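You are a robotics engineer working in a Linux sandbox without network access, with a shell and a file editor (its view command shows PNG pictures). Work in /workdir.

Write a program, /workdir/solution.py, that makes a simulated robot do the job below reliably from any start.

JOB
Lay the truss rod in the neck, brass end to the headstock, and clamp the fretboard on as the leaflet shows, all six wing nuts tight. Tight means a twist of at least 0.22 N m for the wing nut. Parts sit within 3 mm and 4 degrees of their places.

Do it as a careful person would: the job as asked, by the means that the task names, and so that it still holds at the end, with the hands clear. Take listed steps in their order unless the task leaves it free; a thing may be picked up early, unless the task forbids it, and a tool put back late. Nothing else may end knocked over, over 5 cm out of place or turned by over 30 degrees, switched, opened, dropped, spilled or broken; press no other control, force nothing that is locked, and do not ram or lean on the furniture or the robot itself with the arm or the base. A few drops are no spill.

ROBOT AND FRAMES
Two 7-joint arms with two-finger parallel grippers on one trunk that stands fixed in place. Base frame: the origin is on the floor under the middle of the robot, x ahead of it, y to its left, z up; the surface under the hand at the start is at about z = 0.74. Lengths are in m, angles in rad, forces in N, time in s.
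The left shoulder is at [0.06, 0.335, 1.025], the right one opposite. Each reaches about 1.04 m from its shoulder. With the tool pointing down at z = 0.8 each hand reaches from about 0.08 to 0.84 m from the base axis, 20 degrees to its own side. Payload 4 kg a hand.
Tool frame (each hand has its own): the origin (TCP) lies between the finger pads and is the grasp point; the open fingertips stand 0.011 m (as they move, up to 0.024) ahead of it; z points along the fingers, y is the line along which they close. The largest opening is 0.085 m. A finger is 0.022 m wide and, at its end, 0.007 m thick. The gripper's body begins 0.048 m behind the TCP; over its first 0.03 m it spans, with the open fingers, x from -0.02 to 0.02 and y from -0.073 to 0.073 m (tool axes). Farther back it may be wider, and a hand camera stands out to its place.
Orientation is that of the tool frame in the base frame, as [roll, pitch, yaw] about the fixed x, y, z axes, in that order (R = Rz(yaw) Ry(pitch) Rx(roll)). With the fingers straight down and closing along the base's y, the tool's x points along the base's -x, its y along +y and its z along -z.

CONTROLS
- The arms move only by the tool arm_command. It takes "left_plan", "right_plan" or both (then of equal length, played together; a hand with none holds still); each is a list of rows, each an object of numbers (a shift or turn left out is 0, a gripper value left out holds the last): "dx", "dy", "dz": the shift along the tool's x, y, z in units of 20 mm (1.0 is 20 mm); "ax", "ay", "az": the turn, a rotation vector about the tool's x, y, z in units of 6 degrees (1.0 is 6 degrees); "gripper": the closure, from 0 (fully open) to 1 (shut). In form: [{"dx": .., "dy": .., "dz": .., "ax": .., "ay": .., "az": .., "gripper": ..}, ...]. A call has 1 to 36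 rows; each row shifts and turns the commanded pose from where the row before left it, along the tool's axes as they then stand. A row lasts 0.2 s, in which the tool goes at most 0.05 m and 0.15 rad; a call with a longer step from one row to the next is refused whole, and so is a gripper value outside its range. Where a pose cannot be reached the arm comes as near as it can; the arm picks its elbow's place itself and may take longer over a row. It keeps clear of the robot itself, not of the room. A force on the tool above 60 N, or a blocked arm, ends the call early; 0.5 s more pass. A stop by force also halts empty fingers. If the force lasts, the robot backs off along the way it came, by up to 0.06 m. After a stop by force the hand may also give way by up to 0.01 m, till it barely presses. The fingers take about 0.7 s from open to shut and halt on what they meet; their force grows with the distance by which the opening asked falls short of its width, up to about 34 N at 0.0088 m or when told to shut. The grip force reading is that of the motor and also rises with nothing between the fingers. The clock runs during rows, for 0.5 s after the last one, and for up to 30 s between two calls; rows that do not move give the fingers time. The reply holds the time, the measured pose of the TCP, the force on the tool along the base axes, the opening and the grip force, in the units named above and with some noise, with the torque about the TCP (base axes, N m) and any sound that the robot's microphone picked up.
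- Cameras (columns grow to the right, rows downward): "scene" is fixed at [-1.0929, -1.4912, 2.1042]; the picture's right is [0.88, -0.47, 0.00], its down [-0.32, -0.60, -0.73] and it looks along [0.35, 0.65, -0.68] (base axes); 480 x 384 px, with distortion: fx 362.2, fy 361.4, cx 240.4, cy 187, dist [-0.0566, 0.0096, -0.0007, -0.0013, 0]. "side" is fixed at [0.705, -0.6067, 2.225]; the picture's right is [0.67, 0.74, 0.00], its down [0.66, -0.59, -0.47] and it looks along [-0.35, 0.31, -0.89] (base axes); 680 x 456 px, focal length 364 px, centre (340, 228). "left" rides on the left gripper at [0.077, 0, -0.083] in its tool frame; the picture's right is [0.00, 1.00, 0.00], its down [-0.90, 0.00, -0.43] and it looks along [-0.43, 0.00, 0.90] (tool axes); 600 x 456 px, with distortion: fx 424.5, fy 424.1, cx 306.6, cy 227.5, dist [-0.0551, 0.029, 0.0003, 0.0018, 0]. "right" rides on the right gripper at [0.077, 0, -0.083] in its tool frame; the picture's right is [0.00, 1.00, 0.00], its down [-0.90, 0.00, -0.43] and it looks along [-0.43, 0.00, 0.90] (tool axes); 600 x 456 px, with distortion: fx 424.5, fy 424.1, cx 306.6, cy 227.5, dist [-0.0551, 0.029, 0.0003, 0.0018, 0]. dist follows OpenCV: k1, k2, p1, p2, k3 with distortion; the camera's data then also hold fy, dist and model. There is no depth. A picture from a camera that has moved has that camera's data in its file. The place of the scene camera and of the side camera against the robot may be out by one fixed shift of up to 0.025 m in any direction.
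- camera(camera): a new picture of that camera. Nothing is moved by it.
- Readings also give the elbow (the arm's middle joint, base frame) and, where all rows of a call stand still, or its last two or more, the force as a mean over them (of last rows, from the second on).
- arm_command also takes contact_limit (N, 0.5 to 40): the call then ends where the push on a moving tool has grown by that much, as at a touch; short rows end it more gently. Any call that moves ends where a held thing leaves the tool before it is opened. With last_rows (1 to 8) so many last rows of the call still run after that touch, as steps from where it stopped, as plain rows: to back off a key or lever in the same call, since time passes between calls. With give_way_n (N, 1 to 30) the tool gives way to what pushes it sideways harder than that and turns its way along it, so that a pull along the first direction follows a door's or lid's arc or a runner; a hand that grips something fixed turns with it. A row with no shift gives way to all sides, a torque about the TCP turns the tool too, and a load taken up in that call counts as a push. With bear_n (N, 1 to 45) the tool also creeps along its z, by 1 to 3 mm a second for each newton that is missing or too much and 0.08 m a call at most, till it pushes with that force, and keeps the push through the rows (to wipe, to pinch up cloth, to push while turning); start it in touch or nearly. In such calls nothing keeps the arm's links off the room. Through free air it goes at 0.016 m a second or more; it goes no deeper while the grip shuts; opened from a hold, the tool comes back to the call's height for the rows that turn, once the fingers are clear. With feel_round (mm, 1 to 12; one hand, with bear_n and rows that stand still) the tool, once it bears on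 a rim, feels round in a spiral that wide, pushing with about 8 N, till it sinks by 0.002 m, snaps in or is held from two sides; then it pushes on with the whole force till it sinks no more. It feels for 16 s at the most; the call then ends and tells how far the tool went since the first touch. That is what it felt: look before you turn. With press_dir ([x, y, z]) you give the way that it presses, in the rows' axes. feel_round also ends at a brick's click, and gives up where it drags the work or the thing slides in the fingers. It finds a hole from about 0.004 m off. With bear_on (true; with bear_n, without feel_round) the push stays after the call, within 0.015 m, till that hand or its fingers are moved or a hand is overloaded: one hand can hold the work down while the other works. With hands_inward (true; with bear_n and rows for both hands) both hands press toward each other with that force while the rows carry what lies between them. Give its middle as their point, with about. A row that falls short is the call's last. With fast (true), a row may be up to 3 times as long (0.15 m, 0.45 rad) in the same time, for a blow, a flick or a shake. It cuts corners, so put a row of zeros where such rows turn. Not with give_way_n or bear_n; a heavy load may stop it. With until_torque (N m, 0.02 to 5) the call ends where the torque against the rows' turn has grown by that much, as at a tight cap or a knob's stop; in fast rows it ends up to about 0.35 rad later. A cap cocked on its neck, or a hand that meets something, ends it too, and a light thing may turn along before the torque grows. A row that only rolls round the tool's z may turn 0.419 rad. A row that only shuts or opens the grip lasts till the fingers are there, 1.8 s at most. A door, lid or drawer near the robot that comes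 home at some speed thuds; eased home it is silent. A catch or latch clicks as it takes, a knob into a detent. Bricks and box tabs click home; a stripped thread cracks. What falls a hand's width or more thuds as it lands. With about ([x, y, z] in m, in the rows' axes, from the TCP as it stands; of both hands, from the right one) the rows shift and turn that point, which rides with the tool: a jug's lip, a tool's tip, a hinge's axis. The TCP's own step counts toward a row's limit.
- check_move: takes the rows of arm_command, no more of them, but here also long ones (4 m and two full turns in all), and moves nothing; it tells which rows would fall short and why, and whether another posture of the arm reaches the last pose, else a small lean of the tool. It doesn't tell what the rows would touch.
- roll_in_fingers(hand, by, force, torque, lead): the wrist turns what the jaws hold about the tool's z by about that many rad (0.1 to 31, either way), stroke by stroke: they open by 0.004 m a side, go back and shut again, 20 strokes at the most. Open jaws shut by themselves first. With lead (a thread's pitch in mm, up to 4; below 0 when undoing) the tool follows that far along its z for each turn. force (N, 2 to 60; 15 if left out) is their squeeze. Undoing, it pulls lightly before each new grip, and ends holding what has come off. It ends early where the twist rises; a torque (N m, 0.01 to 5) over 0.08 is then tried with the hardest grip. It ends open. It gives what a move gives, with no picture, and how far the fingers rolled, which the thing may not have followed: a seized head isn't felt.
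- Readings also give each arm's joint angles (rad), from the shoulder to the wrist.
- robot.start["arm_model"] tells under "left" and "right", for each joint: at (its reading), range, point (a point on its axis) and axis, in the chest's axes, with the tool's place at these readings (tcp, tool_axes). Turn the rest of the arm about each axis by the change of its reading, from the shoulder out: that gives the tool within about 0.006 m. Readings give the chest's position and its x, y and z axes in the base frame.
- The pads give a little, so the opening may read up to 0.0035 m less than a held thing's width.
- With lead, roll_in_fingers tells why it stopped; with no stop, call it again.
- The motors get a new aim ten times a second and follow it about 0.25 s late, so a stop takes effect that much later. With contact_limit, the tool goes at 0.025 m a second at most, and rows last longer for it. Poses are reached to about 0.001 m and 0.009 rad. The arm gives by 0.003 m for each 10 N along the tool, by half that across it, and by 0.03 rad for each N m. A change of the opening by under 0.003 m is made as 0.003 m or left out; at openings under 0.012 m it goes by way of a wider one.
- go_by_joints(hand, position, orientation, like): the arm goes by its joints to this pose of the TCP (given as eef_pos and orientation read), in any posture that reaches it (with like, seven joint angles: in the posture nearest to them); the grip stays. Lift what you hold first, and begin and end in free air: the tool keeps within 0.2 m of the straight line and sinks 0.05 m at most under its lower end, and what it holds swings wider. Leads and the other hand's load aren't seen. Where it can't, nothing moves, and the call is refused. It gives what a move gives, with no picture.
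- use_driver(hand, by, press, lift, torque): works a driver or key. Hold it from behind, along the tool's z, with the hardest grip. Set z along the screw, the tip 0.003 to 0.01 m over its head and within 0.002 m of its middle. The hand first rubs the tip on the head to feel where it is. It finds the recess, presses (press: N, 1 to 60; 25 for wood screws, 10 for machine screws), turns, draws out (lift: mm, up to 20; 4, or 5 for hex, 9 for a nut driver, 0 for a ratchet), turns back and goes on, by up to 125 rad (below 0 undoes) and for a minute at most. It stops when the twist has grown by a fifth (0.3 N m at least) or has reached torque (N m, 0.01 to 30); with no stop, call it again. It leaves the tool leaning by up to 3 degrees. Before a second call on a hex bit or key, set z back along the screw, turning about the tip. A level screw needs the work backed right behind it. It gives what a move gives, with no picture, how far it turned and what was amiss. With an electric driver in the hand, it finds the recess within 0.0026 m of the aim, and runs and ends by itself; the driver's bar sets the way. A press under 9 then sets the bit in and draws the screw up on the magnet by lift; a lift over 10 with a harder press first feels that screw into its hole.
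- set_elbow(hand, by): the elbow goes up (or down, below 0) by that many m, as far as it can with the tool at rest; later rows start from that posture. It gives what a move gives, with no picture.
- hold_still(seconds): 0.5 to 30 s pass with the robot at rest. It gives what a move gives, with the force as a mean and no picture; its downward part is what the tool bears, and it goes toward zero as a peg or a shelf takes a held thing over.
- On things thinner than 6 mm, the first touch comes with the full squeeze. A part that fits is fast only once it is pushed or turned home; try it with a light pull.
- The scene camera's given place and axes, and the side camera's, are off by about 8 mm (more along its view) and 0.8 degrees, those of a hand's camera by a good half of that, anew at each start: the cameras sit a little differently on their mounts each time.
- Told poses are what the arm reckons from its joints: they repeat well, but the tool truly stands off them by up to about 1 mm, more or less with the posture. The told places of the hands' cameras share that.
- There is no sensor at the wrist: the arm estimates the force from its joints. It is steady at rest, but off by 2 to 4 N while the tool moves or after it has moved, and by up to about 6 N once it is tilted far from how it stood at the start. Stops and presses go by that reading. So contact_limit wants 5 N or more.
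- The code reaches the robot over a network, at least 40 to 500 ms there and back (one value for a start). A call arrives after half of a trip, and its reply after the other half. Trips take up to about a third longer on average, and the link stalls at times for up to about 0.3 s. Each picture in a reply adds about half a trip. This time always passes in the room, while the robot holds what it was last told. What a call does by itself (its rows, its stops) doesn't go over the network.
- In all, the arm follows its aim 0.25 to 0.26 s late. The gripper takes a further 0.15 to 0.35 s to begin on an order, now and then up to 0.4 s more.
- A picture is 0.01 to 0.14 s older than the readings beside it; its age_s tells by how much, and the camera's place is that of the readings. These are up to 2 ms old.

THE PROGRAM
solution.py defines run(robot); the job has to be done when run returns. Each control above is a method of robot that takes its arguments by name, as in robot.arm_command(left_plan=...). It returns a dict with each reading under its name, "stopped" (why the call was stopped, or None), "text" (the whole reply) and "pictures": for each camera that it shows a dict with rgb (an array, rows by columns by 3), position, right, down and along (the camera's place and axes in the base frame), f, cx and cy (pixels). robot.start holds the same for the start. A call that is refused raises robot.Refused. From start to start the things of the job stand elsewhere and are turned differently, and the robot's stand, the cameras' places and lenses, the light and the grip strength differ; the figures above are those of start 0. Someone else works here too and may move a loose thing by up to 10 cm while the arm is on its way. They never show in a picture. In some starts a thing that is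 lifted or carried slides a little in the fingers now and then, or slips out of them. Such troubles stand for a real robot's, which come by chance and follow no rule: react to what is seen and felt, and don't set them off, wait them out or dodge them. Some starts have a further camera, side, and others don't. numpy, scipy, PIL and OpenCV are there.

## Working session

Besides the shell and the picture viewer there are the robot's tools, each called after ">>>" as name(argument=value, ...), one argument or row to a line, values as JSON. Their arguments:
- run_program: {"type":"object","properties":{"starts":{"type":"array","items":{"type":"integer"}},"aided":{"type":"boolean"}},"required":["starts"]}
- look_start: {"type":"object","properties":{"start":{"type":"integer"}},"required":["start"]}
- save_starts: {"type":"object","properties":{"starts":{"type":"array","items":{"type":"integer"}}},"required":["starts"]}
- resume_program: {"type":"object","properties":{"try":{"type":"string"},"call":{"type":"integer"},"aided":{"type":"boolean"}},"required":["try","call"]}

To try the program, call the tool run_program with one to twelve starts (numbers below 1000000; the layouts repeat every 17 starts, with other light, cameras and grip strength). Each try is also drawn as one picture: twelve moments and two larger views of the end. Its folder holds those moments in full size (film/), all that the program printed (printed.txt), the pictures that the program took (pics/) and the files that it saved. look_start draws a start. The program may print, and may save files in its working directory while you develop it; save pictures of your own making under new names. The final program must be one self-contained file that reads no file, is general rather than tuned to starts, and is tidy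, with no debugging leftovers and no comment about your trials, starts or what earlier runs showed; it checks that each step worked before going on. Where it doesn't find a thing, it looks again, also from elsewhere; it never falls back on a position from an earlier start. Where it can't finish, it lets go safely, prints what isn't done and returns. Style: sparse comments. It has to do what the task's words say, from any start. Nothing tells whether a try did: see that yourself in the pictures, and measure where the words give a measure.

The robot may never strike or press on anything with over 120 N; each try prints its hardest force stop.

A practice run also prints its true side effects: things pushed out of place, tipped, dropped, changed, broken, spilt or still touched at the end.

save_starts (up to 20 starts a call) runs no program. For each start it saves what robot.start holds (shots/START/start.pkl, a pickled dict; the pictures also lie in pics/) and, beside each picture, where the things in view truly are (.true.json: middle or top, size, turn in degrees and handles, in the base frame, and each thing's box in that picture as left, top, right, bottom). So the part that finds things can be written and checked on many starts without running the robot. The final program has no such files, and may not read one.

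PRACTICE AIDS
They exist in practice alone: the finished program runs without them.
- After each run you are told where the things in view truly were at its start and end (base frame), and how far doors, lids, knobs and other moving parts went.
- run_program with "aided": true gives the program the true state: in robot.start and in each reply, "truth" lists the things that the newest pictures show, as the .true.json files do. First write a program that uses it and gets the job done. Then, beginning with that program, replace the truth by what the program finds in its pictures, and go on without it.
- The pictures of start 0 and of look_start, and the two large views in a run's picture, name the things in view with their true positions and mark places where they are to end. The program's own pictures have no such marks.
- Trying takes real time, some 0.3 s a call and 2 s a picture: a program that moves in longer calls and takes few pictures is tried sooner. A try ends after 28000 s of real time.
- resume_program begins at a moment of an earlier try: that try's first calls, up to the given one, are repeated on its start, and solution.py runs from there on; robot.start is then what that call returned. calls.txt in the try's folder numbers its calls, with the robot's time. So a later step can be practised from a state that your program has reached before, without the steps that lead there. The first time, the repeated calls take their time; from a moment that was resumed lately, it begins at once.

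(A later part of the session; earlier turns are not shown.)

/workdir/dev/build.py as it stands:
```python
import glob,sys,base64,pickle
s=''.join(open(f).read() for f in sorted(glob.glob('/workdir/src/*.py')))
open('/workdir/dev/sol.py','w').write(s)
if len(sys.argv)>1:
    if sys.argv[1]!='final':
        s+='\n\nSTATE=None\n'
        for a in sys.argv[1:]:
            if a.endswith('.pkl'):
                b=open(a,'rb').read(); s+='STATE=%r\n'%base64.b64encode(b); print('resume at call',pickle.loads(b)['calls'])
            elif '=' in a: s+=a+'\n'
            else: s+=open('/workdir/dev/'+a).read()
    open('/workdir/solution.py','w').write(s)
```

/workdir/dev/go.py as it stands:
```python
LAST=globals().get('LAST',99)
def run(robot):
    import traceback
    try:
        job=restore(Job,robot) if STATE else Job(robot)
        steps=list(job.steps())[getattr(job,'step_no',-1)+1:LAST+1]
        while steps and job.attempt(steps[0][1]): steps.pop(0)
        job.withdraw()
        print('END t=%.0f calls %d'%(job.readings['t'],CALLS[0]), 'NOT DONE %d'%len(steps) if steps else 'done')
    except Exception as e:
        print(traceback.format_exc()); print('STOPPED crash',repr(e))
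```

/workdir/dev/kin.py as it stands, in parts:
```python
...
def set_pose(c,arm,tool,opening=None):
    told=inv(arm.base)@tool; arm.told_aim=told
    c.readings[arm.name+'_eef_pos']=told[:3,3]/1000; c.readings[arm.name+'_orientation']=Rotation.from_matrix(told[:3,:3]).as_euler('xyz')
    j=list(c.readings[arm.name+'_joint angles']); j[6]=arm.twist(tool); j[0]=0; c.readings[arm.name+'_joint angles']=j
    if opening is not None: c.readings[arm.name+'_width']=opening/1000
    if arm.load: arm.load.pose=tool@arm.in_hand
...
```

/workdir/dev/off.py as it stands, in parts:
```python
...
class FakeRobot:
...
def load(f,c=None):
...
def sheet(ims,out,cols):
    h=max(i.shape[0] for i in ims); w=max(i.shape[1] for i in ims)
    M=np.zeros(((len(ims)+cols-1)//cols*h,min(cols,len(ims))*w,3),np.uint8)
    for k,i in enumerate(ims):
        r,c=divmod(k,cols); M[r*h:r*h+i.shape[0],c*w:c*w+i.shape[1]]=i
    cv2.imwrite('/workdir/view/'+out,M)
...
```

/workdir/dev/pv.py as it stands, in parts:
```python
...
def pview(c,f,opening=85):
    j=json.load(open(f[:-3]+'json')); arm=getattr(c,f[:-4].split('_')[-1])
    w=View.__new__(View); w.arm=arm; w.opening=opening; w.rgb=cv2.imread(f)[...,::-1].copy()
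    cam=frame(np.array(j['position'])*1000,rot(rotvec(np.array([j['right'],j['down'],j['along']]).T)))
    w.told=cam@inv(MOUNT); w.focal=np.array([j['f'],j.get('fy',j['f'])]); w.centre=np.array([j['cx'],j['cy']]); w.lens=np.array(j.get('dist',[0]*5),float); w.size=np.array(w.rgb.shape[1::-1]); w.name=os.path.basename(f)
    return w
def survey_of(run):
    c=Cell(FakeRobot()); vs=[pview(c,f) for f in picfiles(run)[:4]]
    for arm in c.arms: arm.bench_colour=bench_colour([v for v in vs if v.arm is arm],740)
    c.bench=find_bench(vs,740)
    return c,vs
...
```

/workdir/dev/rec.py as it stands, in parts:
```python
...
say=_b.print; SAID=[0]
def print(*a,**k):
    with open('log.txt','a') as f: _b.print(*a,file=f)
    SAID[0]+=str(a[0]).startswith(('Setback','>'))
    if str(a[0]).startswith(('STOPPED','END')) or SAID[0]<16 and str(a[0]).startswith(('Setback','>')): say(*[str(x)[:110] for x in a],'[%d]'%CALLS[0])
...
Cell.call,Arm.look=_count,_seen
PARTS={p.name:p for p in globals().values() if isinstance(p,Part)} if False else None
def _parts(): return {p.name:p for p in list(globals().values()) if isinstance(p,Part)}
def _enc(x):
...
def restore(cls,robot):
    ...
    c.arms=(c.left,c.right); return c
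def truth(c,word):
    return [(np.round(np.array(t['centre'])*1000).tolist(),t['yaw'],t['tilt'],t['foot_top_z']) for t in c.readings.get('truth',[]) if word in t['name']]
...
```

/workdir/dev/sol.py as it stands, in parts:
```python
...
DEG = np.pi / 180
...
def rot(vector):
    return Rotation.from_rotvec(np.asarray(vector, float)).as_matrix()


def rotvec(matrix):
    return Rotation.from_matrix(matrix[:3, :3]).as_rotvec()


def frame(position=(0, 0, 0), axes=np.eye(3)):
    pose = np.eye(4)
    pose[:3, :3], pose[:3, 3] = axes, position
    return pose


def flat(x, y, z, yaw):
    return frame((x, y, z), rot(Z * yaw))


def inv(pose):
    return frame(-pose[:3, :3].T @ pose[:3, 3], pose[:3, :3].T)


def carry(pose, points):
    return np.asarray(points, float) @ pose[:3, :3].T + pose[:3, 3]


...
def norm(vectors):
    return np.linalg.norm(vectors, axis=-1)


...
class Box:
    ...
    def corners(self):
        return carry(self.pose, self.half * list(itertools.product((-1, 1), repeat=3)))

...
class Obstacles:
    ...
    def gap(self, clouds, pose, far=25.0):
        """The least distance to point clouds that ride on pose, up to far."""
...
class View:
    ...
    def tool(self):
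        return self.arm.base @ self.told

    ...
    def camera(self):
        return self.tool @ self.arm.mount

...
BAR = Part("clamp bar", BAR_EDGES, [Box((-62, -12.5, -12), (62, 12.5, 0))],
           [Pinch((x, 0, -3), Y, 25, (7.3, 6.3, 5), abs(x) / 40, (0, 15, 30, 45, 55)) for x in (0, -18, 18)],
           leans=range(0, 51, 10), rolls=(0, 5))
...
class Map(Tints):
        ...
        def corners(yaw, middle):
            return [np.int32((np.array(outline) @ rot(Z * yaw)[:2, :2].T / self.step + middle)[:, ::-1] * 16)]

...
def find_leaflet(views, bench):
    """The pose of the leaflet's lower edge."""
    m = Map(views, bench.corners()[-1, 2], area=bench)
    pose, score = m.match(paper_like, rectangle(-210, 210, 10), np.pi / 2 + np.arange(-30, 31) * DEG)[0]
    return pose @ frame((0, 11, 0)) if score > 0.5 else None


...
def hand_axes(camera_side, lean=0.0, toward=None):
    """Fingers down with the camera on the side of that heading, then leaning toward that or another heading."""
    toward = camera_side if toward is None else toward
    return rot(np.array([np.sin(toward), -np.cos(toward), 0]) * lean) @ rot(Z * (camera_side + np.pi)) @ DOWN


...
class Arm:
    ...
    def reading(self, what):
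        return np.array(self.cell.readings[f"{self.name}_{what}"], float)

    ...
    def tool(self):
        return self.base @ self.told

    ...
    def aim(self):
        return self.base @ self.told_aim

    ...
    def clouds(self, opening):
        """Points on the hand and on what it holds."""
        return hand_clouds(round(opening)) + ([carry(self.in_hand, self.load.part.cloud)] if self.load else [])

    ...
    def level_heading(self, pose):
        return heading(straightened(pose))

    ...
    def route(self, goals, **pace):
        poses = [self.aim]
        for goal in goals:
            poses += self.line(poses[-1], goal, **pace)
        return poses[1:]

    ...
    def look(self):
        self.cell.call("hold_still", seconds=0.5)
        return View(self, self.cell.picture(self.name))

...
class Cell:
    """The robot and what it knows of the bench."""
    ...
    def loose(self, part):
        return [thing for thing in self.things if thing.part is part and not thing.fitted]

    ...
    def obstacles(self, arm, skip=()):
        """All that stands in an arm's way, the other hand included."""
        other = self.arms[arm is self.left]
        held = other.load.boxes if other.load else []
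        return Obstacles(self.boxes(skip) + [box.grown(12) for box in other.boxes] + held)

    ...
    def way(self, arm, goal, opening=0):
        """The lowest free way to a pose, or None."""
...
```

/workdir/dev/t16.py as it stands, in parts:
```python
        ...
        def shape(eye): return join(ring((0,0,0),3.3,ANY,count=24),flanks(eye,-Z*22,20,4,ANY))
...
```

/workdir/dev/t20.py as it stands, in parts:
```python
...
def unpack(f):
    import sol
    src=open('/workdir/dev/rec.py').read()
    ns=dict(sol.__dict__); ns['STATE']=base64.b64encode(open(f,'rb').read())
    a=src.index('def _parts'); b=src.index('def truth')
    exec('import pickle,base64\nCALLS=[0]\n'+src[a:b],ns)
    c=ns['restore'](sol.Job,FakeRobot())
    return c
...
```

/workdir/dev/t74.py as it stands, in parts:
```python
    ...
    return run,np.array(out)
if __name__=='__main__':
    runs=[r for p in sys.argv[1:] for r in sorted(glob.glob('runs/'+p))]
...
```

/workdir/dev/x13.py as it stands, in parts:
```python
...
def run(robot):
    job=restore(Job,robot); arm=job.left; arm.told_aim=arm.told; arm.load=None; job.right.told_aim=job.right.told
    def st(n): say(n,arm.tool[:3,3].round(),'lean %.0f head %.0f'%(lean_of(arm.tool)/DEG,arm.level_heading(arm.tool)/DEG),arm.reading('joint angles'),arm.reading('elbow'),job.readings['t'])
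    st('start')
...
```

View /workdir/view/t120.png

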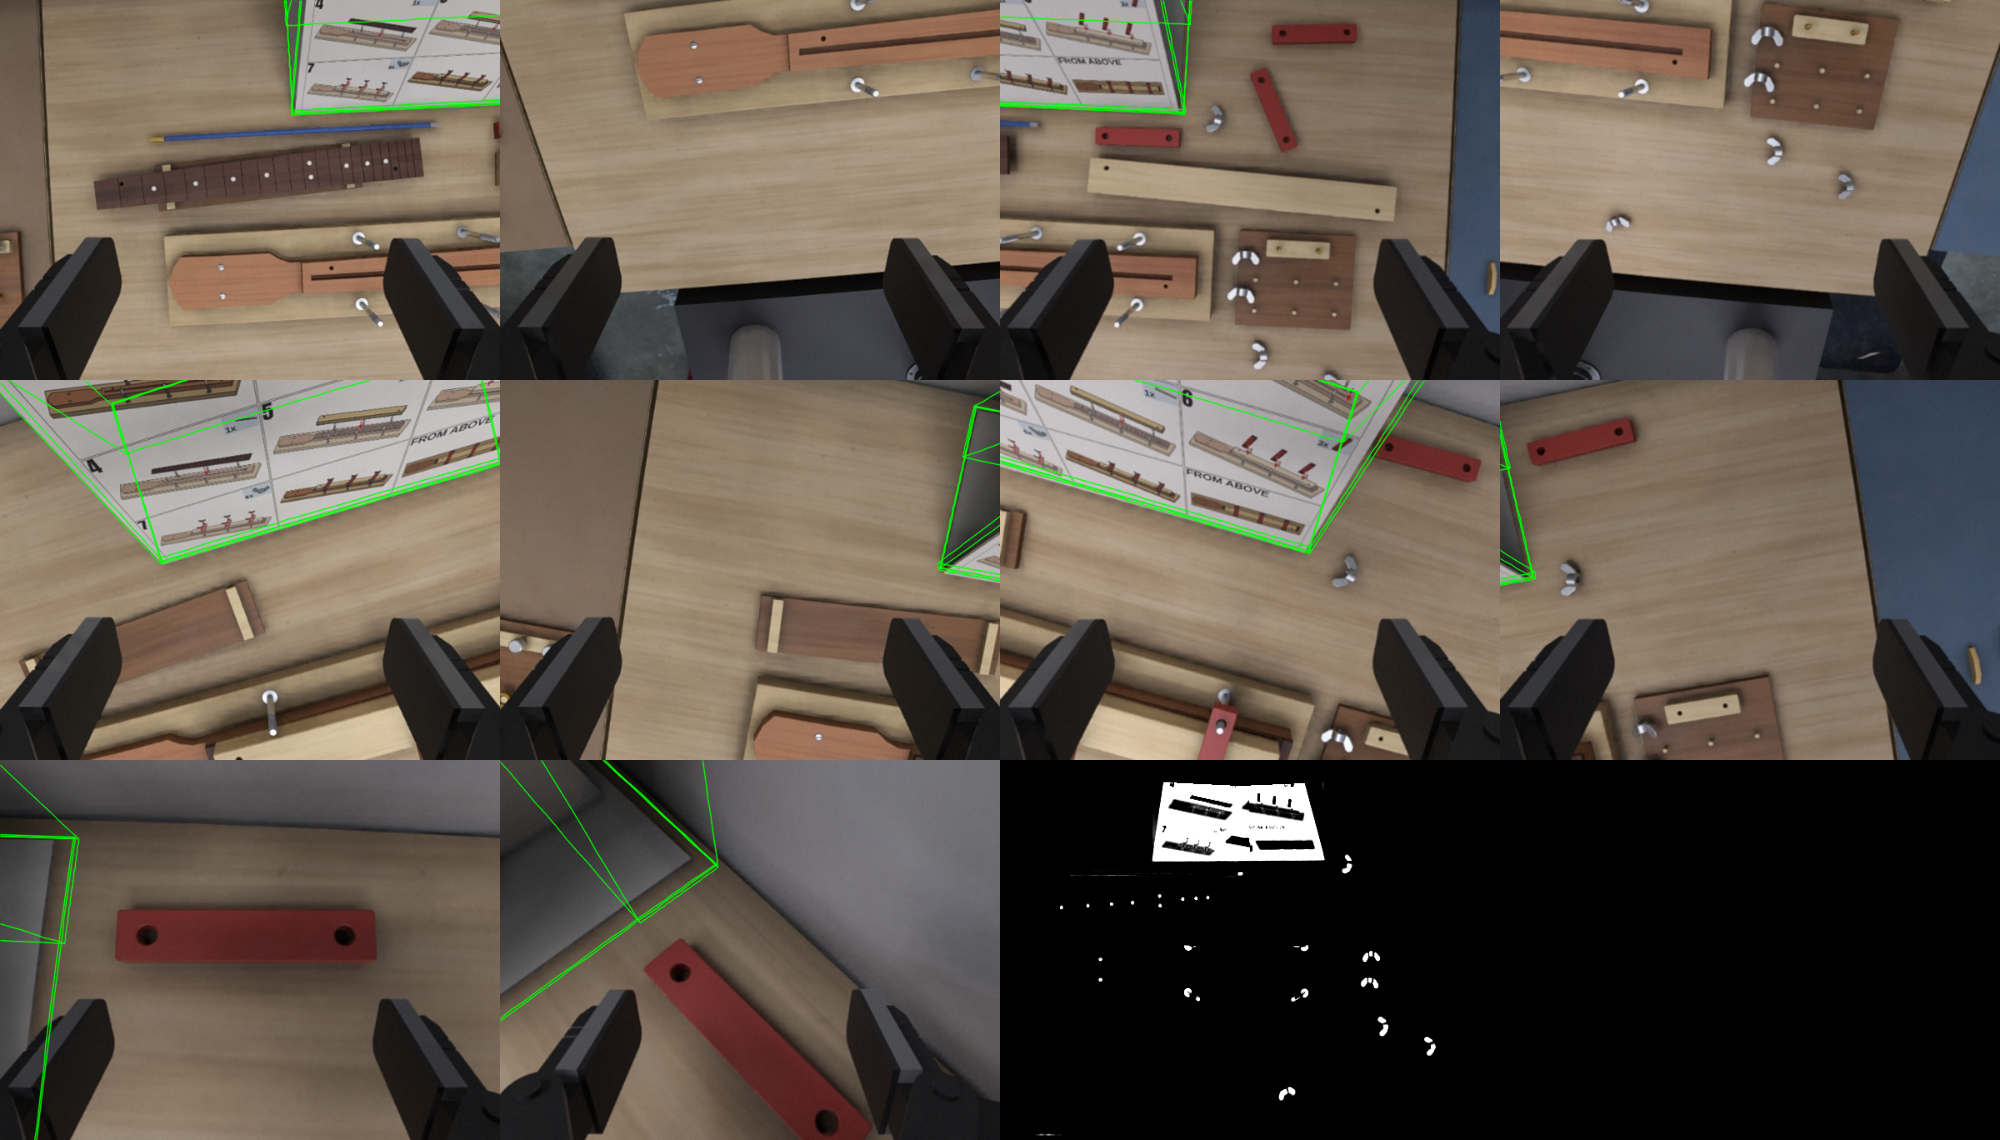

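```bash
cd /workdir && cat > dev/x14.py <<'E'
_way=Cell.way
def _way2(self,arm,goal,opening=0):
    r=_way(self,arm,goal,opening)
    ob,cl=self.obstacles(arm),arm.clouds(max(arm.opening,opening))
    a,b=ob.gap(cl,arm.aim),ob.gap(cl,goal)
    if r:
        L=Obstacles(self.leaflet) if self.leaflet else None
        g=min(L.gap(cl,p,60) for p in arm.route(r,step=8,turn=.05)) if L else 99
        if min(a,b)<8 or g<30: print('   [%d] way %s n=%d gaps start %.1f goal %.1f leaflet %.1f from %s to %s'%(CALLS[0],arm.name,len(r),a,b,g,arm.aim[:3,3].round(),goal[:3,3].round()))
    return r
Cell.way=_way2
E
python3 dev/build.py LAST=8 rec.py go.py x14.py
```

```text
(no output)
```

>>> run_program(
  starts=[134],
)

```text
start 134: the program ran to its end; ended at 622 s after 355 calls; force stops 0; side effects: none; picture: runs/077_start134/film.png
truly, at the start (base frame, m): blue truss rod middle [0.762, 0.235, 0.745], turned -90.0 degrees; slotted rosewood fretboard middle [0.699, 0.291, 0.76], turned -86.0 degrees; long maple caul middle [0.682, -0.285, 0.752], turned -93.0 degrees; brass locating pin middle [0.6, -0.342, 0.766], turned -90.0 degrees; brass locating pin middle [0.6, -0.398, 0.766], turned -90.0 degrees; red clamp bar middle [0.75, -0.128, 0.746], turned 1.0 degrees; red clamp bar middle [0.799, -0.325, 0.746], turned -65.0 degrees; red clamp bar middle [0.916, -0.379, 0.746], turned -176.0 degrees; wing nut middle [0.438, -0.323, 0.748], turned -172.0 degrees; wing nut middle [0.781, -0.241, 0.748], turned 167.0 degrees; wing nut middle [0.397, -0.433, 0.748], turned -169.0 degrees; wing nut middle [0.584, -0.296, 0.757], turned -87.0 degrees; wing nut middle [0.531, -0.292, 0.757], turned -97.0 degrees; neck clamping jig middle [0.557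, 0.09, 0.79], turned -90.0 degrees; wing nut board middle [0.552, -0.37, 0.75], turned -90.0 degrees; fretboard rest middle [0.699, 0.291, 0.748], turned -86.0 degrees
truly, at the end (base frame, m): blue truss rod middle [0.557, 0.014, 0.783], turned -90.0 degrees; slotted rosewood fretboard middle [0.557, 0.005, 0.791], turned -90.0 degrees; long maple caul middle [0.557, 0.006, 0.806], turned -90.0 degrees; brass locating pin middle [0.569, 0.2, 0.792], turned -44.0 degrees; red clamp bar middle [0.558, -0.145, 0.824], turned -90.0 degrees; red clamp bar middle [0.557, 0.005, 0.824], turned -90.0 degrees; red clamp bar middle [0.558, 0.155, 0.824], turned -90.0 degrees; wing nut middle [0.438, -0.323, 0.748], turned -172.0 degrees; wing nut middle [0.781, -0.241, 0.748], turned 167.0 degrees; wing nut middle [0.397, -0.433, 0.748], turned -169.0 degrees; wing nut middle [0.584, -0.298, 0.757], turned -87.0 degrees; wing nut middle [0.298, -0.097, 0.748], turned -68.0 degrees; wing nut middle [0.53, -0.295, 0.757], turned -97.0 degrees; black speed knob middle [0.429, 0.711, 0.747], turned -90.0 degrees; short tone bar middle [0.432, -0.708, 0.747], turned 2.0 degrees; black speed knob middle [0.367, 0.723, 0.747], turned -90.0 degrees
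END t=622 calls 355 done [355]
```

```bash
cd /workdir && cut -c1-230 runs/077_start134/log.txt
```

```text
## step -1 set_up call 0 t=0
   [70] stock boar(557,-370,746) rod(763,235,744) fret(700,286,760) caul(682,-286,751) bar(917,-380,746) bar(751,-129,746) bar(800,-326,746) pin(601,-398,766) pin(601,-342,766) nut(586,-296,751) nut(531,-293,751) nut(440,-324,751)
## step 0 lay_rod call 71 t=108
  [75] take truss rod [762.85 235.78 748.38] yaw 90.0 tilt 0.0 left: width 6 open 18 lean 0 twist 1.5 stretch 710 cost 1.5 -> goal tilt 0 lean 0 twist 1.0
   [75] way left n=1 gaps start 25.0 goal 4.9 leaflet 4.9 from [ 725.  168. 1028.] to [763. 251. 810.]
     got width 6.0
   [94] in hand, 3 views: share 0.99 slid 1.8 [ 0.3  0.  -0.9  0.  -0.1  0.2]
   [107] seated truss rod True share 0.85 off 1.0 [ 0.2  0.7  0.3 -0.1 -0.  -0. ]
## step 1 put call 108 t=176
  [126] take pin [ 600.15 -341.73  780.93] yaw 90.1 tilt 0.0 right: width 5 open 17 lean 0 twist 0.0 stretch 545 cost 0.5 -> goal tilt 0 lean 0 twist -0.0
     got width 4.8
   [137] in hand, 1 views: share 0.60 slid 0.4 [ 0.2 -0.4  0.  -0.1 -0.9 -0. ]
   [140] lowered True: off [-0.2 -0.4 -0.1] F [-0.4  0.   3.1]
   [146] seated pin True share 1.00 off 0.3 [ 0.  -0.2 -0.2  0.1  0.   0. ]
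## step 2 put call 147 t=236
  [155] take pin [ 599.98 -397.7   780.76] yaw 90.1 tilt 0.0 right: width 5 open 17 lean 8 twist 0.1 stretch 504 cost 1.1 -> goal tilt 0 lean 8 twist -0.0
     got width 4.8
   [166] in hand, 1 views: share 0.55 slid 3.3 [ 1.  -0.6  3.   0.  -6.1  0. ]
   [170] in hand, 2 views: share 0.91 slid 1.6 [ 0.8 -0.5 -1.  -0.  -1.3 -0. ]
   [173] lowered True: off [-0.5  0.3  0.5] F [2.5 0.9 1.2]
   [181] seated pin True share 0.98 off 0.5 [ 0.1 -0.1 -0.4 -0.  -0.   0. ]
## step 3 put call 182 t=301
  [186] take fretboard [698.88 291.19 762.78] yaw 93.7 tilt 0.0 left: width 50 open 60 lean 10 twist 1.3 stretch 658 cost 1.2 -> goal tilt 0 lean 10 twist 0.9
     got width 50.1
   [206] in hand, 3 views: share 0.96 slid 0.8 [-0.3  0.  -0.1 -0.  -0.1 -0.1]
   [211] in hand, 1 views: share 1.00 slid 0.4 [-0.1 -0.   0.1  0.  -0.1  0.1]
   [211] lowered True: off [ 0.2 -0.3  6.1] F [-1.   0.5  2.1]
   [219] seated fretboard True share 0.96 off 1.3 [ 0.8 -0.4  0.1  0.1  0.  -0.1]
## step 4 put call 220 t=369
  [226] take caul [ 681.95 -286.07  763.15] yaw 87.4 tilt 0.0 right: width 50 open 60 lean 10 twist 1.3 stretch 640 cost 1.1 -> goal tilt 0 lean 10 twist 0.9
     got width 50.1
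   [245] in hand, 3 views: share 0.90 slid 1.3 [ 0.6 -0.  -0.2  0.  -0.2 -0. ]
   [258] in hand, 1 views: share 0.79 slid 1.8 [-0.1 -0.1  0.2  0.   0.4  0.1]
   [258] lowered True: off [ 0.2 -0.1 -0.2] F [-1.1  0.  -0.3]
   [266] seated caul True share 0.99 off 1.5 [ 0.5  0.8 -0.6 -0.   0.  -0.2]
## step 5 put call 267 t=458
  [273] take clamp bar [ 749.93 -128.53  751.34] yaw 90.9 tilt 0.0 right: width 25 open 37 lean 0 twist 1.3 stretch 722 cost 1.2 -> goal tilt 0 lean 0 twist -0.4
   [273] way right n=1 gaps start 25.0 goal 21.2 leaflet 21.2 from [ 729. -136.  822.] to [ 750. -129.  810.]
     got width 24.9
   [284] in hand, 1 views: share 0.46 slid 1.3 [-0.1 -0.  -1.  -0.   0.2 -0.1]
   [287] lowered True: off [ 0.3  0.3 -0.4] F [-0.9  0.5  1.7]
   [293] seated clamp bar True share 1.00 off 1.2 [ 1.  -0.   0.3  0.  -0.3 -0. ]
## step 6 put call 294 t=510
  [298] take clamp bar [ 799.19 -325.13  751.5 ] yaw 25.5 tilt 0.0 right: width 25 open 37 lean 10 twist 0.5 stretch 690 cost 1.1 -> goal tilt 0 lean 10 twist -0.7
     got width 24.9
   [309] in hand, 1 views: share 0.52 slid 0.9 [-0.3 -0.1 -0.4  0.   0.7 -0. ]
   [312] lowered True: off [-0.   0.4  0.2] F [-0.7 -0.4  1.2]
   [320] seated clamp bar True share 1.00 off 0.4 [ 0.   0.   0.3 -0.   0.1 -0.1]
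## step 7 put call 321 t=558
  [327] take clamp bar [ 915.63 -379.37  751.49] yaw 94.4 tilt 0.0 right: width 25 open 69 lean 40 twist -0.8 stretch 703 cost 4.7 -> goal tilt 0 lean 40 twist -1.0
     got width 25.2
   [334] way right n=3 gaps start 10.0 goal 10.0 leaflet 12.2 from [ 908. -372.  811.] to [548. 155. 884.]
   [338] in hand, 1 views: share 0.68 slid 6.0 [ 2.1  0.3  1.  -2.7  0.6  3. ]
   [342] in hand, 2 views: share 0.77 slid 6.0 [ 2.2  0.2  1.3 -2.5  0.4  3.1]
   [345] lowered True: off [0.8 0.5 0.9] F [-1.5 -1.2  3.8]
   [353] seated clamp bar True share 0.47 off 1.2 [ 0.6 -0.4  0.5 -0.   0.3  0.1]
END t=622 calls 355 done
```

```bash
cd /workdir && cat > dev/x15.py <<'E'
def run(robot):
    job=restore(Job,robot); arm=job.right
    say(repr(arm.tool.round(3).tolist()),arm.opening,arm.reading('joint angles'))
    v=arm.look()
    for n in ('scene','side'): cv2.imwrite(n+'.png',robot.camera(camera=n)['pictures'][n]['rgb'][...,::-1])
E
python3 dev/build.py rec.py runs/077_start134/ck_07.pkl go.py x15.py
```

```text
resume at call 321
```

>>> resume_program(
  try="076_start134",
  call=388,
)

```text
start 134: the program ran to its end; ended at 671 s after 4 calls; force stops 0; side effects: fb bar2 is still touched; picture: runs/078_start134/film.png
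truly, at the start (base frame, m): blue truss rod middle [0.762, 0.235, 0.745], turned -90.0 degrees; slotted rosewood fretboard middle [0.699, 0.291, 0.76], turned -86.0 degrees; long maple caul middle [0.682, -0.285, 0.752], turned -93.0 degrees; brass locating pin middle [0.6, -0.342, 0.766], turned -90.0 degrees; brass locating pin middle [0.6, -0.398, 0.766], turned -90.0 degrees; red clamp bar middle [0.75, -0.128, 0.746], turned 1.0 degrees; red clamp bar middle [0.799, -0.325, 0.746], turned -65.0 degrees; red clamp bar middle [0.916, -0.379, 0.746], turned -176.0 degrees; wing nut middle [0.438, -0.323, 0.748], turned -172.0 degrees; wing nut middle [0.781, -0.241, 0.748], turned 167.0 degrees; wing nut middle [0.397, -0.433, 0.748], turned -169.0 degrees; wing nut middle [0.584, -0.296, 0.757], turned -87.0 degrees; wing nut middle [0.531, -0.292, 0.757], turned -97.0 degrees; neck clamping jig middle [0.557, 0.09, 0.79], turned -90.0 degrees; wing nut board middle [0.552, -0.37, 0.75], turned -90.0 degrees; fretboard rest middle [0.699, 0.291, 0.748], turned -86.0 degrees
truly, at the end (base frame, m): blue truss rod middle [0.557, 0.014, 0.783], turned -90.0 degrees; slotted rosewood fretboard middle [0.557, 0.005, 0.791], turned -90.0 degrees; long maple caul middle [0.557, 0.006, 0.806], turned -90.0 degrees; red clamp bar middle [0.558, -0.145, 0.824], turned -90.0 degrees; red clamp bar middle [0.558, 0.005, 0.824], turned -90.0 degrees; red clamp bar middle [0.938, -0.286, 0.786], turned 138.0 degrees; wing nut middle [0.438, -0.323, 0.748], turned -172.0 degrees; wing nut middle [0.781, -0.241, 0.748], turned 167.0 degrees; wing nut middle [0.397, -0.433, 0.748], turned -169.0 degrees; black speed knob middle [0.429, 0.711, 0.747], turned -90.0 degrees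; black speed knob middle [0.367, 0.723, 0.747], turned -90.0 degrees; black speed knob middle [0.429, 0.773, 0.747], turned -90.0 degrees; leaflet middle [0.885, 0.024, 0.873], turned -90.0 degrees; hardware board middle [0.562, 0.735, 0.75], turned -90.0 degrees; black speed knob middle [0.367, 0.785, 0.747], turned -90.0 degrees; cream switch disc middle [0.542, 0.783, 0.758], turned -90.0 degrees
[[0.434, 0.739, 0.515, 925.555], [0.478, -0.674, 0.564, -299.728], [0.764, 0.002, -0.646, 807.909], [0.0, 0.0, 0.0, 1.0]] 24.9 [-0.3   1.49 -0.72  0.37 -0.1   0.93  1.25]
```

>>> resume_program(
  try="076_start134",
  call=390,
)

```text
start 134: the program ran to its end; ended at 676 s after 4 calls; force stops 0; side effects: fb bar2 is still touched; picture: runs/079_start134/film.png
truly, at the start (base frame, m): blue truss rod middle [0.762, 0.235, 0.745], turned -90.0 degrees; slotted rosewood fretboard middle [0.699, 0.291, 0.76], turned -86.0 degrees; long maple caul middle [0.682, -0.285, 0.752], turned -93.0 degrees; brass locating pin middle [0.6, -0.342, 0.766], turned -90.0 degrees; brass locating pin middle [0.6, -0.398, 0.766], turned -90.0 degrees; red clamp bar middle [0.75, -0.128, 0.746], turned 1.0 degrees; red clamp bar middle [0.799, -0.325, 0.746], turned -65.0 degrees; red clamp bar middle [0.916, -0.379, 0.746], turned -176.0 degrees; wing nut middle [0.438, -0.323, 0.748], turned -172.0 degrees; wing nut middle [0.781, -0.241, 0.748], turned 167.0 degrees; wing nut middle [0.397, -0.433, 0.748], turned -169.0 degrees; wing nut middle [0.584, -0.296, 0.757], turned -87.0 degrees; wing nut middle [0.531, -0.292, 0.757], turned -97.0 degrees; neck clamping jig middle [0.557, 0.09, 0.79], turned -90.0 degrees; wing nut board middle [0.552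, -0.37, 0.75], turned -90.0 degrees; fretboard rest middle [0.699, 0.291, 0.748], turned -86.0 degrees
truly, at the end (base frame, m): slotted rosewood fretboard middle [0.557, 0.005, 0.791], turned -90.0 degrees; long maple caul middle [0.557, 0.006, 0.806], turned -90.0 degrees; red clamp bar middle [0.558, -0.145, 0.824], turned -90.0 degrees; red clamp bar middle [0.556, 0.006, 0.824], turned -89.0 degrees; red clamp bar middle [0.564, 0.155, 0.856], turned 89.0 degrees; wing nut middle [0.438, -0.323, 0.748], turned -172.0 degrees; wing nut middle [0.781, -0.241, 0.748], turned 167.0 degrees; wing nut middle [0.397, -0.433, 0.748], turned -169.0 degrees; wing nut middle [0.584, -0.292, 0.757], turned -87.0 degrees; wing nut middle [0.531, -0.289, 0.757], turned -97.0 degrees; neck clamping jig middle [0.557, 0.09, 0.79], turned -90.0 degrees; black speed knob middle [0.429, 0.711, 0.747], turned -90.0 degrees; fretboard rest middle [0.656, 0.389, 0.748], turned -90.0 degrees; leaflet middle [0.817, 0.271, 0.877], turned -120.0 degrees; black speed knob middle [0.367, 0.723, 0.747], turned -90.0 degrees; black speed knob middle [0.429, 0.773, 0.747], turned -90.0 degrees
[[0.64, 0.001, 0.768, 544.702], [0.003, -1.0, -0.001, 155.354], [0.768, 0.003, -0.64, 879.269], [0.0, 0.0, 0.0, 1.0]] 24.9 [ 1.74  1.39  1.53  1.51 -1.11  0.7  -0.36]
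```

```bash
cd /workdir && cat > dev/t121.py <<'E'
from pv import *
import base64
src=open('/workdir/dev/rec.py').read()
exec(src[src.index('def _parts'):src.index('def truth')].replace("globals().values()","vars(sol).values()"))
CALLS=[0]
def restore_file(f):
    global STATE
    STATE=base64.b64encode(open(f,'rb').read()); return restore(Job,FakeRobot())
def set_pose(arm,T,opening,joints=None):
    told=inv(arm.base)@T
    arm.cell.readings[arm.name+'_eef_pos']=told[:3,3]/1000; arm.cell.readings[arm.name+'_orientation']=Rotation.from_matrix(told[:3,:3]).as_euler('xyz')
    arm.cell.readings[arm.name+'_width']=opening/1000; arm.told_aim=arm.told
    if joints is not None: arm.cell.readings[arm.name+'_joint angles']=joints
if __name__=='__main__':
    j=restore_file('/workdir/runs/077_start134/ck_07.pkl'); arm=j.right
    A=np.array([[0.434, 0.739, 0.515, 925.555], [0.478, -0.674, 0.564, -299.728], [0.764, 0.002, -0.646, 807.909], [0.0, 0.0, 0.0, 1.0]])
    B=np.array([[0.64, 0.001, 0.768, 544.702], [0.003, -1.0, -0.001, 155.354], [0.768, 0.003, -0.64, 879.269], [0.0, 0.0, 0.0, 1.0]])
    for T in (A,B): T[:3,:3]=rot(rotvec(T))
    set_pose(arm,A,24.9,[-0.3,1.49,-0.72,0.37,-0.1,0.93,1.25]); set_pose(j.left,frame((430,560,990),hand_axes(.5)),85)
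    bar=j.loose(BAR)[0]; bar.pose=flat(938,-286,791.5,48*DEG); arm.load=bar; arm.in_hand=inv(A)@bar.pose
    ob,cl=j.obstacles(arm),arm.clouds(24.9)
    print('gaps',ob.gap(cl,A),ob.gap(cl,B),[Obstacles([b]).gap(cl,A).round(1) if Obstacles([b]).gap(cl,A)<25 else '-' for b in j.fixtures[:5]], j.fixtures[1].corners()[0])
    w=j.way(arm,B); print([p[:3,3].round() for p in w])
    for p in arm.route(w):
        print(p[:3,3].round(),'head %.0f'%(arm.level_heading(p)/DEG),[[round(Obstacles([b]).gap([c],p,80)) for c in cl] for b in (j.leaflet[0],j.leaflet[2])])
E
cd dev && python3 t121.py
```

```text
gaps -8.77540791271656 9.671665761600593 ['-', np.float64(-8.8), '-', '-', '-'] [  980. -1000.   600.]
[array([545., 155., 879.])]
[ 914. -286.  810.] head 46 [[80, 75, 78, 63, 80, 80, 80], [69, 80, 80, 67, 80, 80, 33]]
[ 890. -257.  815.] head 43 [[52, 42, 50, 37, 65, 80, 70], [53, 75, 80, 54, 80, 80, 7]]
[ 866. -229.  819.] head 40 [[16, 17, 40, 32, 61, 80, 35], [52, 73, 80, 51, 80, 80, -2]]
[ 842. -200.  824.] head 37 [[-4, 14, 42, 34, 62, 80, 0], [58, 77, 80, 53, 80, 80, 16]]
[ 818. -172.  828.] head 34 [[-4, 19, 46, 48, 67, 80, -4], [80, 80, 80, 71, 80, 80, 38]]
[ 795. -143.  832.] head 31 [[12, 38, 58, 70, 80, 80, -4], [80, 80, 80, 80, 80, 80, 60]]
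[ 771. -115.  837.] head 28 [[34, 62, 80, 80, 80, 80, -4], [80, 80, 80, 80, 80, 80, 80]]
[747. -86. 841.] head 25 [[57, 80, 80, 80, 80, 80, 4], [80, 80, 80, 80, 80, 80, 80]]
[723. -58. 846.] head 22 [[80, 80, 80, 80, 80, 80, 26], [80, 80, 80, 80, 80, 80, 80]]
[699. -30. 850.] head 19 [[80, 80, 80, 80, 80, 80, 48], [80, 80, 80, 80, 80, 80, 80]]
[676.  -1. 855.] head 16 [[80, 80, 80, 80, 80, 80, 70], [80, 80, 80, 80, 80, 80, 80]]
[652.  27. 859.] head 14 [[80, 80, 80, 80, 80, 80, 80], [80, 80, 80, 80, 80, 80, 80]]
[628.  56. 864.] head 11 [[80, 80, 80, 80, 80, 80, 80], [80, 80, 80, 80, 80, 80, 80]]
[604.  84. 868.] head 8 [[80, 80, 80, 80, 80, 80, 80], [80, 80, 80, 80, 80, 80, 80]]
[580. 113. 873.] head 5 [[80, 80, 80, 80, 80, 80, 80], [80, 80, 80, 80, 80, 80, 80]]
[557. 141. 877.] head 2 [[80, 80, 80, 80, 80, 80, 80], [80, 80, 80, 80, 80, 80, 80]]
[545. 155. 879.] head 0 [[80, 80, 80, 80, 80, 80, 80], [80, 80, 80, 80, 80, 80, 80]]
```

```bash
cd /workdir && cat > dev/audit.py <<'E'
"""How far the leaflet has moved between the first and the last frames of a try's film (px of the film, about 6.5 mm each)."""
from pv import *
def scene_project(run,P):
    j=json.load(open(run+'/pics/000_scene.json')); R=np.array([j['right'],j['down'],j['along']]); L=(P-np.array(j['position'])*1000)@R.T
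    x=L[:,:2]/L[:,2:]; r2=(x**2).sum(1,keepdims=True); d=j.get('dist',[0]*5); x=x*(1+d[0]*r2+d[1]*r2**2)
    h,w=cv2.imread(run+'/pics/000_scene.png').shape[:2]; s=min(640/w,400/h)
    return (x*[j['f'],j.get('fy',j['f'])]+[j['cx'],j['cy']])*s+[(640-w*s)/2,(400-h*s)/2], norm(P.mean(0)-np.array(j['position'])*1000)/j['f']/s
def audit(run):
    c,vs=survey_of(run); L=find_leaflet(vs,c.bench)
    if L is None: return 'no leaflet found',None
    fs=[cv2.imread(f) for f in sorted(glob.glob(run+'/film/*.png'))]; G=[cv2.cvtColor(f,cv2.COLOR_BGR2GRAY).astype(np.float32) for f in fs]
    P=carry(L@frame(axes=rot(X*30*DEG)),np.array([(x,0,z) for x in np.linspace(-210,210,11) for z in np.linspace(0,297,8)]))
    uv,mm=scene_project(run,P); shifts=[]; h,r=5,7
    for u,v in np.int32(uv):
        if not(h+r<u<640-h-r-1 and h+r<v<400-h-r-1): continue
        best=(0,None)
        for a in G[:3]:
            t=a[v-h:v+h+1,u-h:u+h+1]
            if t.std()<8: continue
            for b in G[-2:]:
                m=cv2.matchTemplate(b[v-h-r:v+h+r+1,u-h-r:u+h+r+1],t,cv2.TM_CCOEFF_NORMED); k=np.unravel_index(m.argmax(),m.shape)
                if m.max()>best[0]: best=(m.max(),np.array(k)-r)
        if best[0]>.9: shifts.append(norm(best[1]))
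    shifts=np.array(shifts); lo,hi=np.int32(uv.min(0)-25).clip(0),np.int32(uv.max(0)+25)
    crop=np.hstack([cv2.resize(f[lo[1]:hi[1],lo[0]:hi[0]],(200,200),interpolation=cv2.INTER_CUBIC) for f in (fs[1],fs[-1])])
    return (len(shifts),int((shifts<.5).sum()),round(float(np.median(shifts)*mm),1) if len(shifts) else None),crop
if __name__=='__main__':
    bad=[];n=0
    for p in sys.argv[1:]:
        for run in sorted(glob.glob('/workdir/runs/%s_*'%p)):
            r,crop=audit(run); n+=1
            if isinstance(r,str) or r[1]<0.7*r[0] or r[1]<15:
                print(os.path.basename(run),'matched, unmoved, median mm:',r)
                if crop is not None: cv2.putText(crop,os.path.basename(run),(3,14),0,.5,(0,255,255),1); bad.append(crop)
    print(n,'tries,',len(bad),'doubtful')
    if bad: sheet(bad,'audit.png',4)
E
cd dev && time python3 audit.py 062 064 066 067 068 075 076
```

```text
062_start15 matched, unmoved, median mm: (50, 24, 7.8)
062_start56 matched, unmoved, median mm: (67, 43, 0.0)
062_start57 matched, unmoved, median mm: (56, 36, 0.0)
062_start60 matched, unmoved, median mm: (20, 14, 0.0)
064_start67 matched, unmoved, median mm: (55, 33, 0.0)
064_start68 matched, unmoved, median mm: (65, 45, 0.0)
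064_start75 matched, unmoved, median mm: (49, 33, 0.0)
066_start86 matched, unmoved, median mm: (44, 30, 0.0)
067_start102 matched, unmoved, median mm: (61, 35, 0.0)
067_start92 matched, unmoved, median mm: (57, 38, 0.0)
067_start96 matched, unmoved, median mm: (88, 1, 17.4)
075_start106 matched, unmoved, median mm: (69, 44, 0.0)
075_start115 matched, unmoved, median mm: (77, 50, 0.0)
076_start125 matched, unmoved, median mm: (76, 52, 0.0)
076_start130 matched, unmoved, median mm: (56, 32, 0.0)
076_start134 matched, unmoved, median mm: (11, 0, 55.8)
84 tries, 16 doubtful
real	1m29.084s
user	1m46.801s
sys	0m1.529s
```

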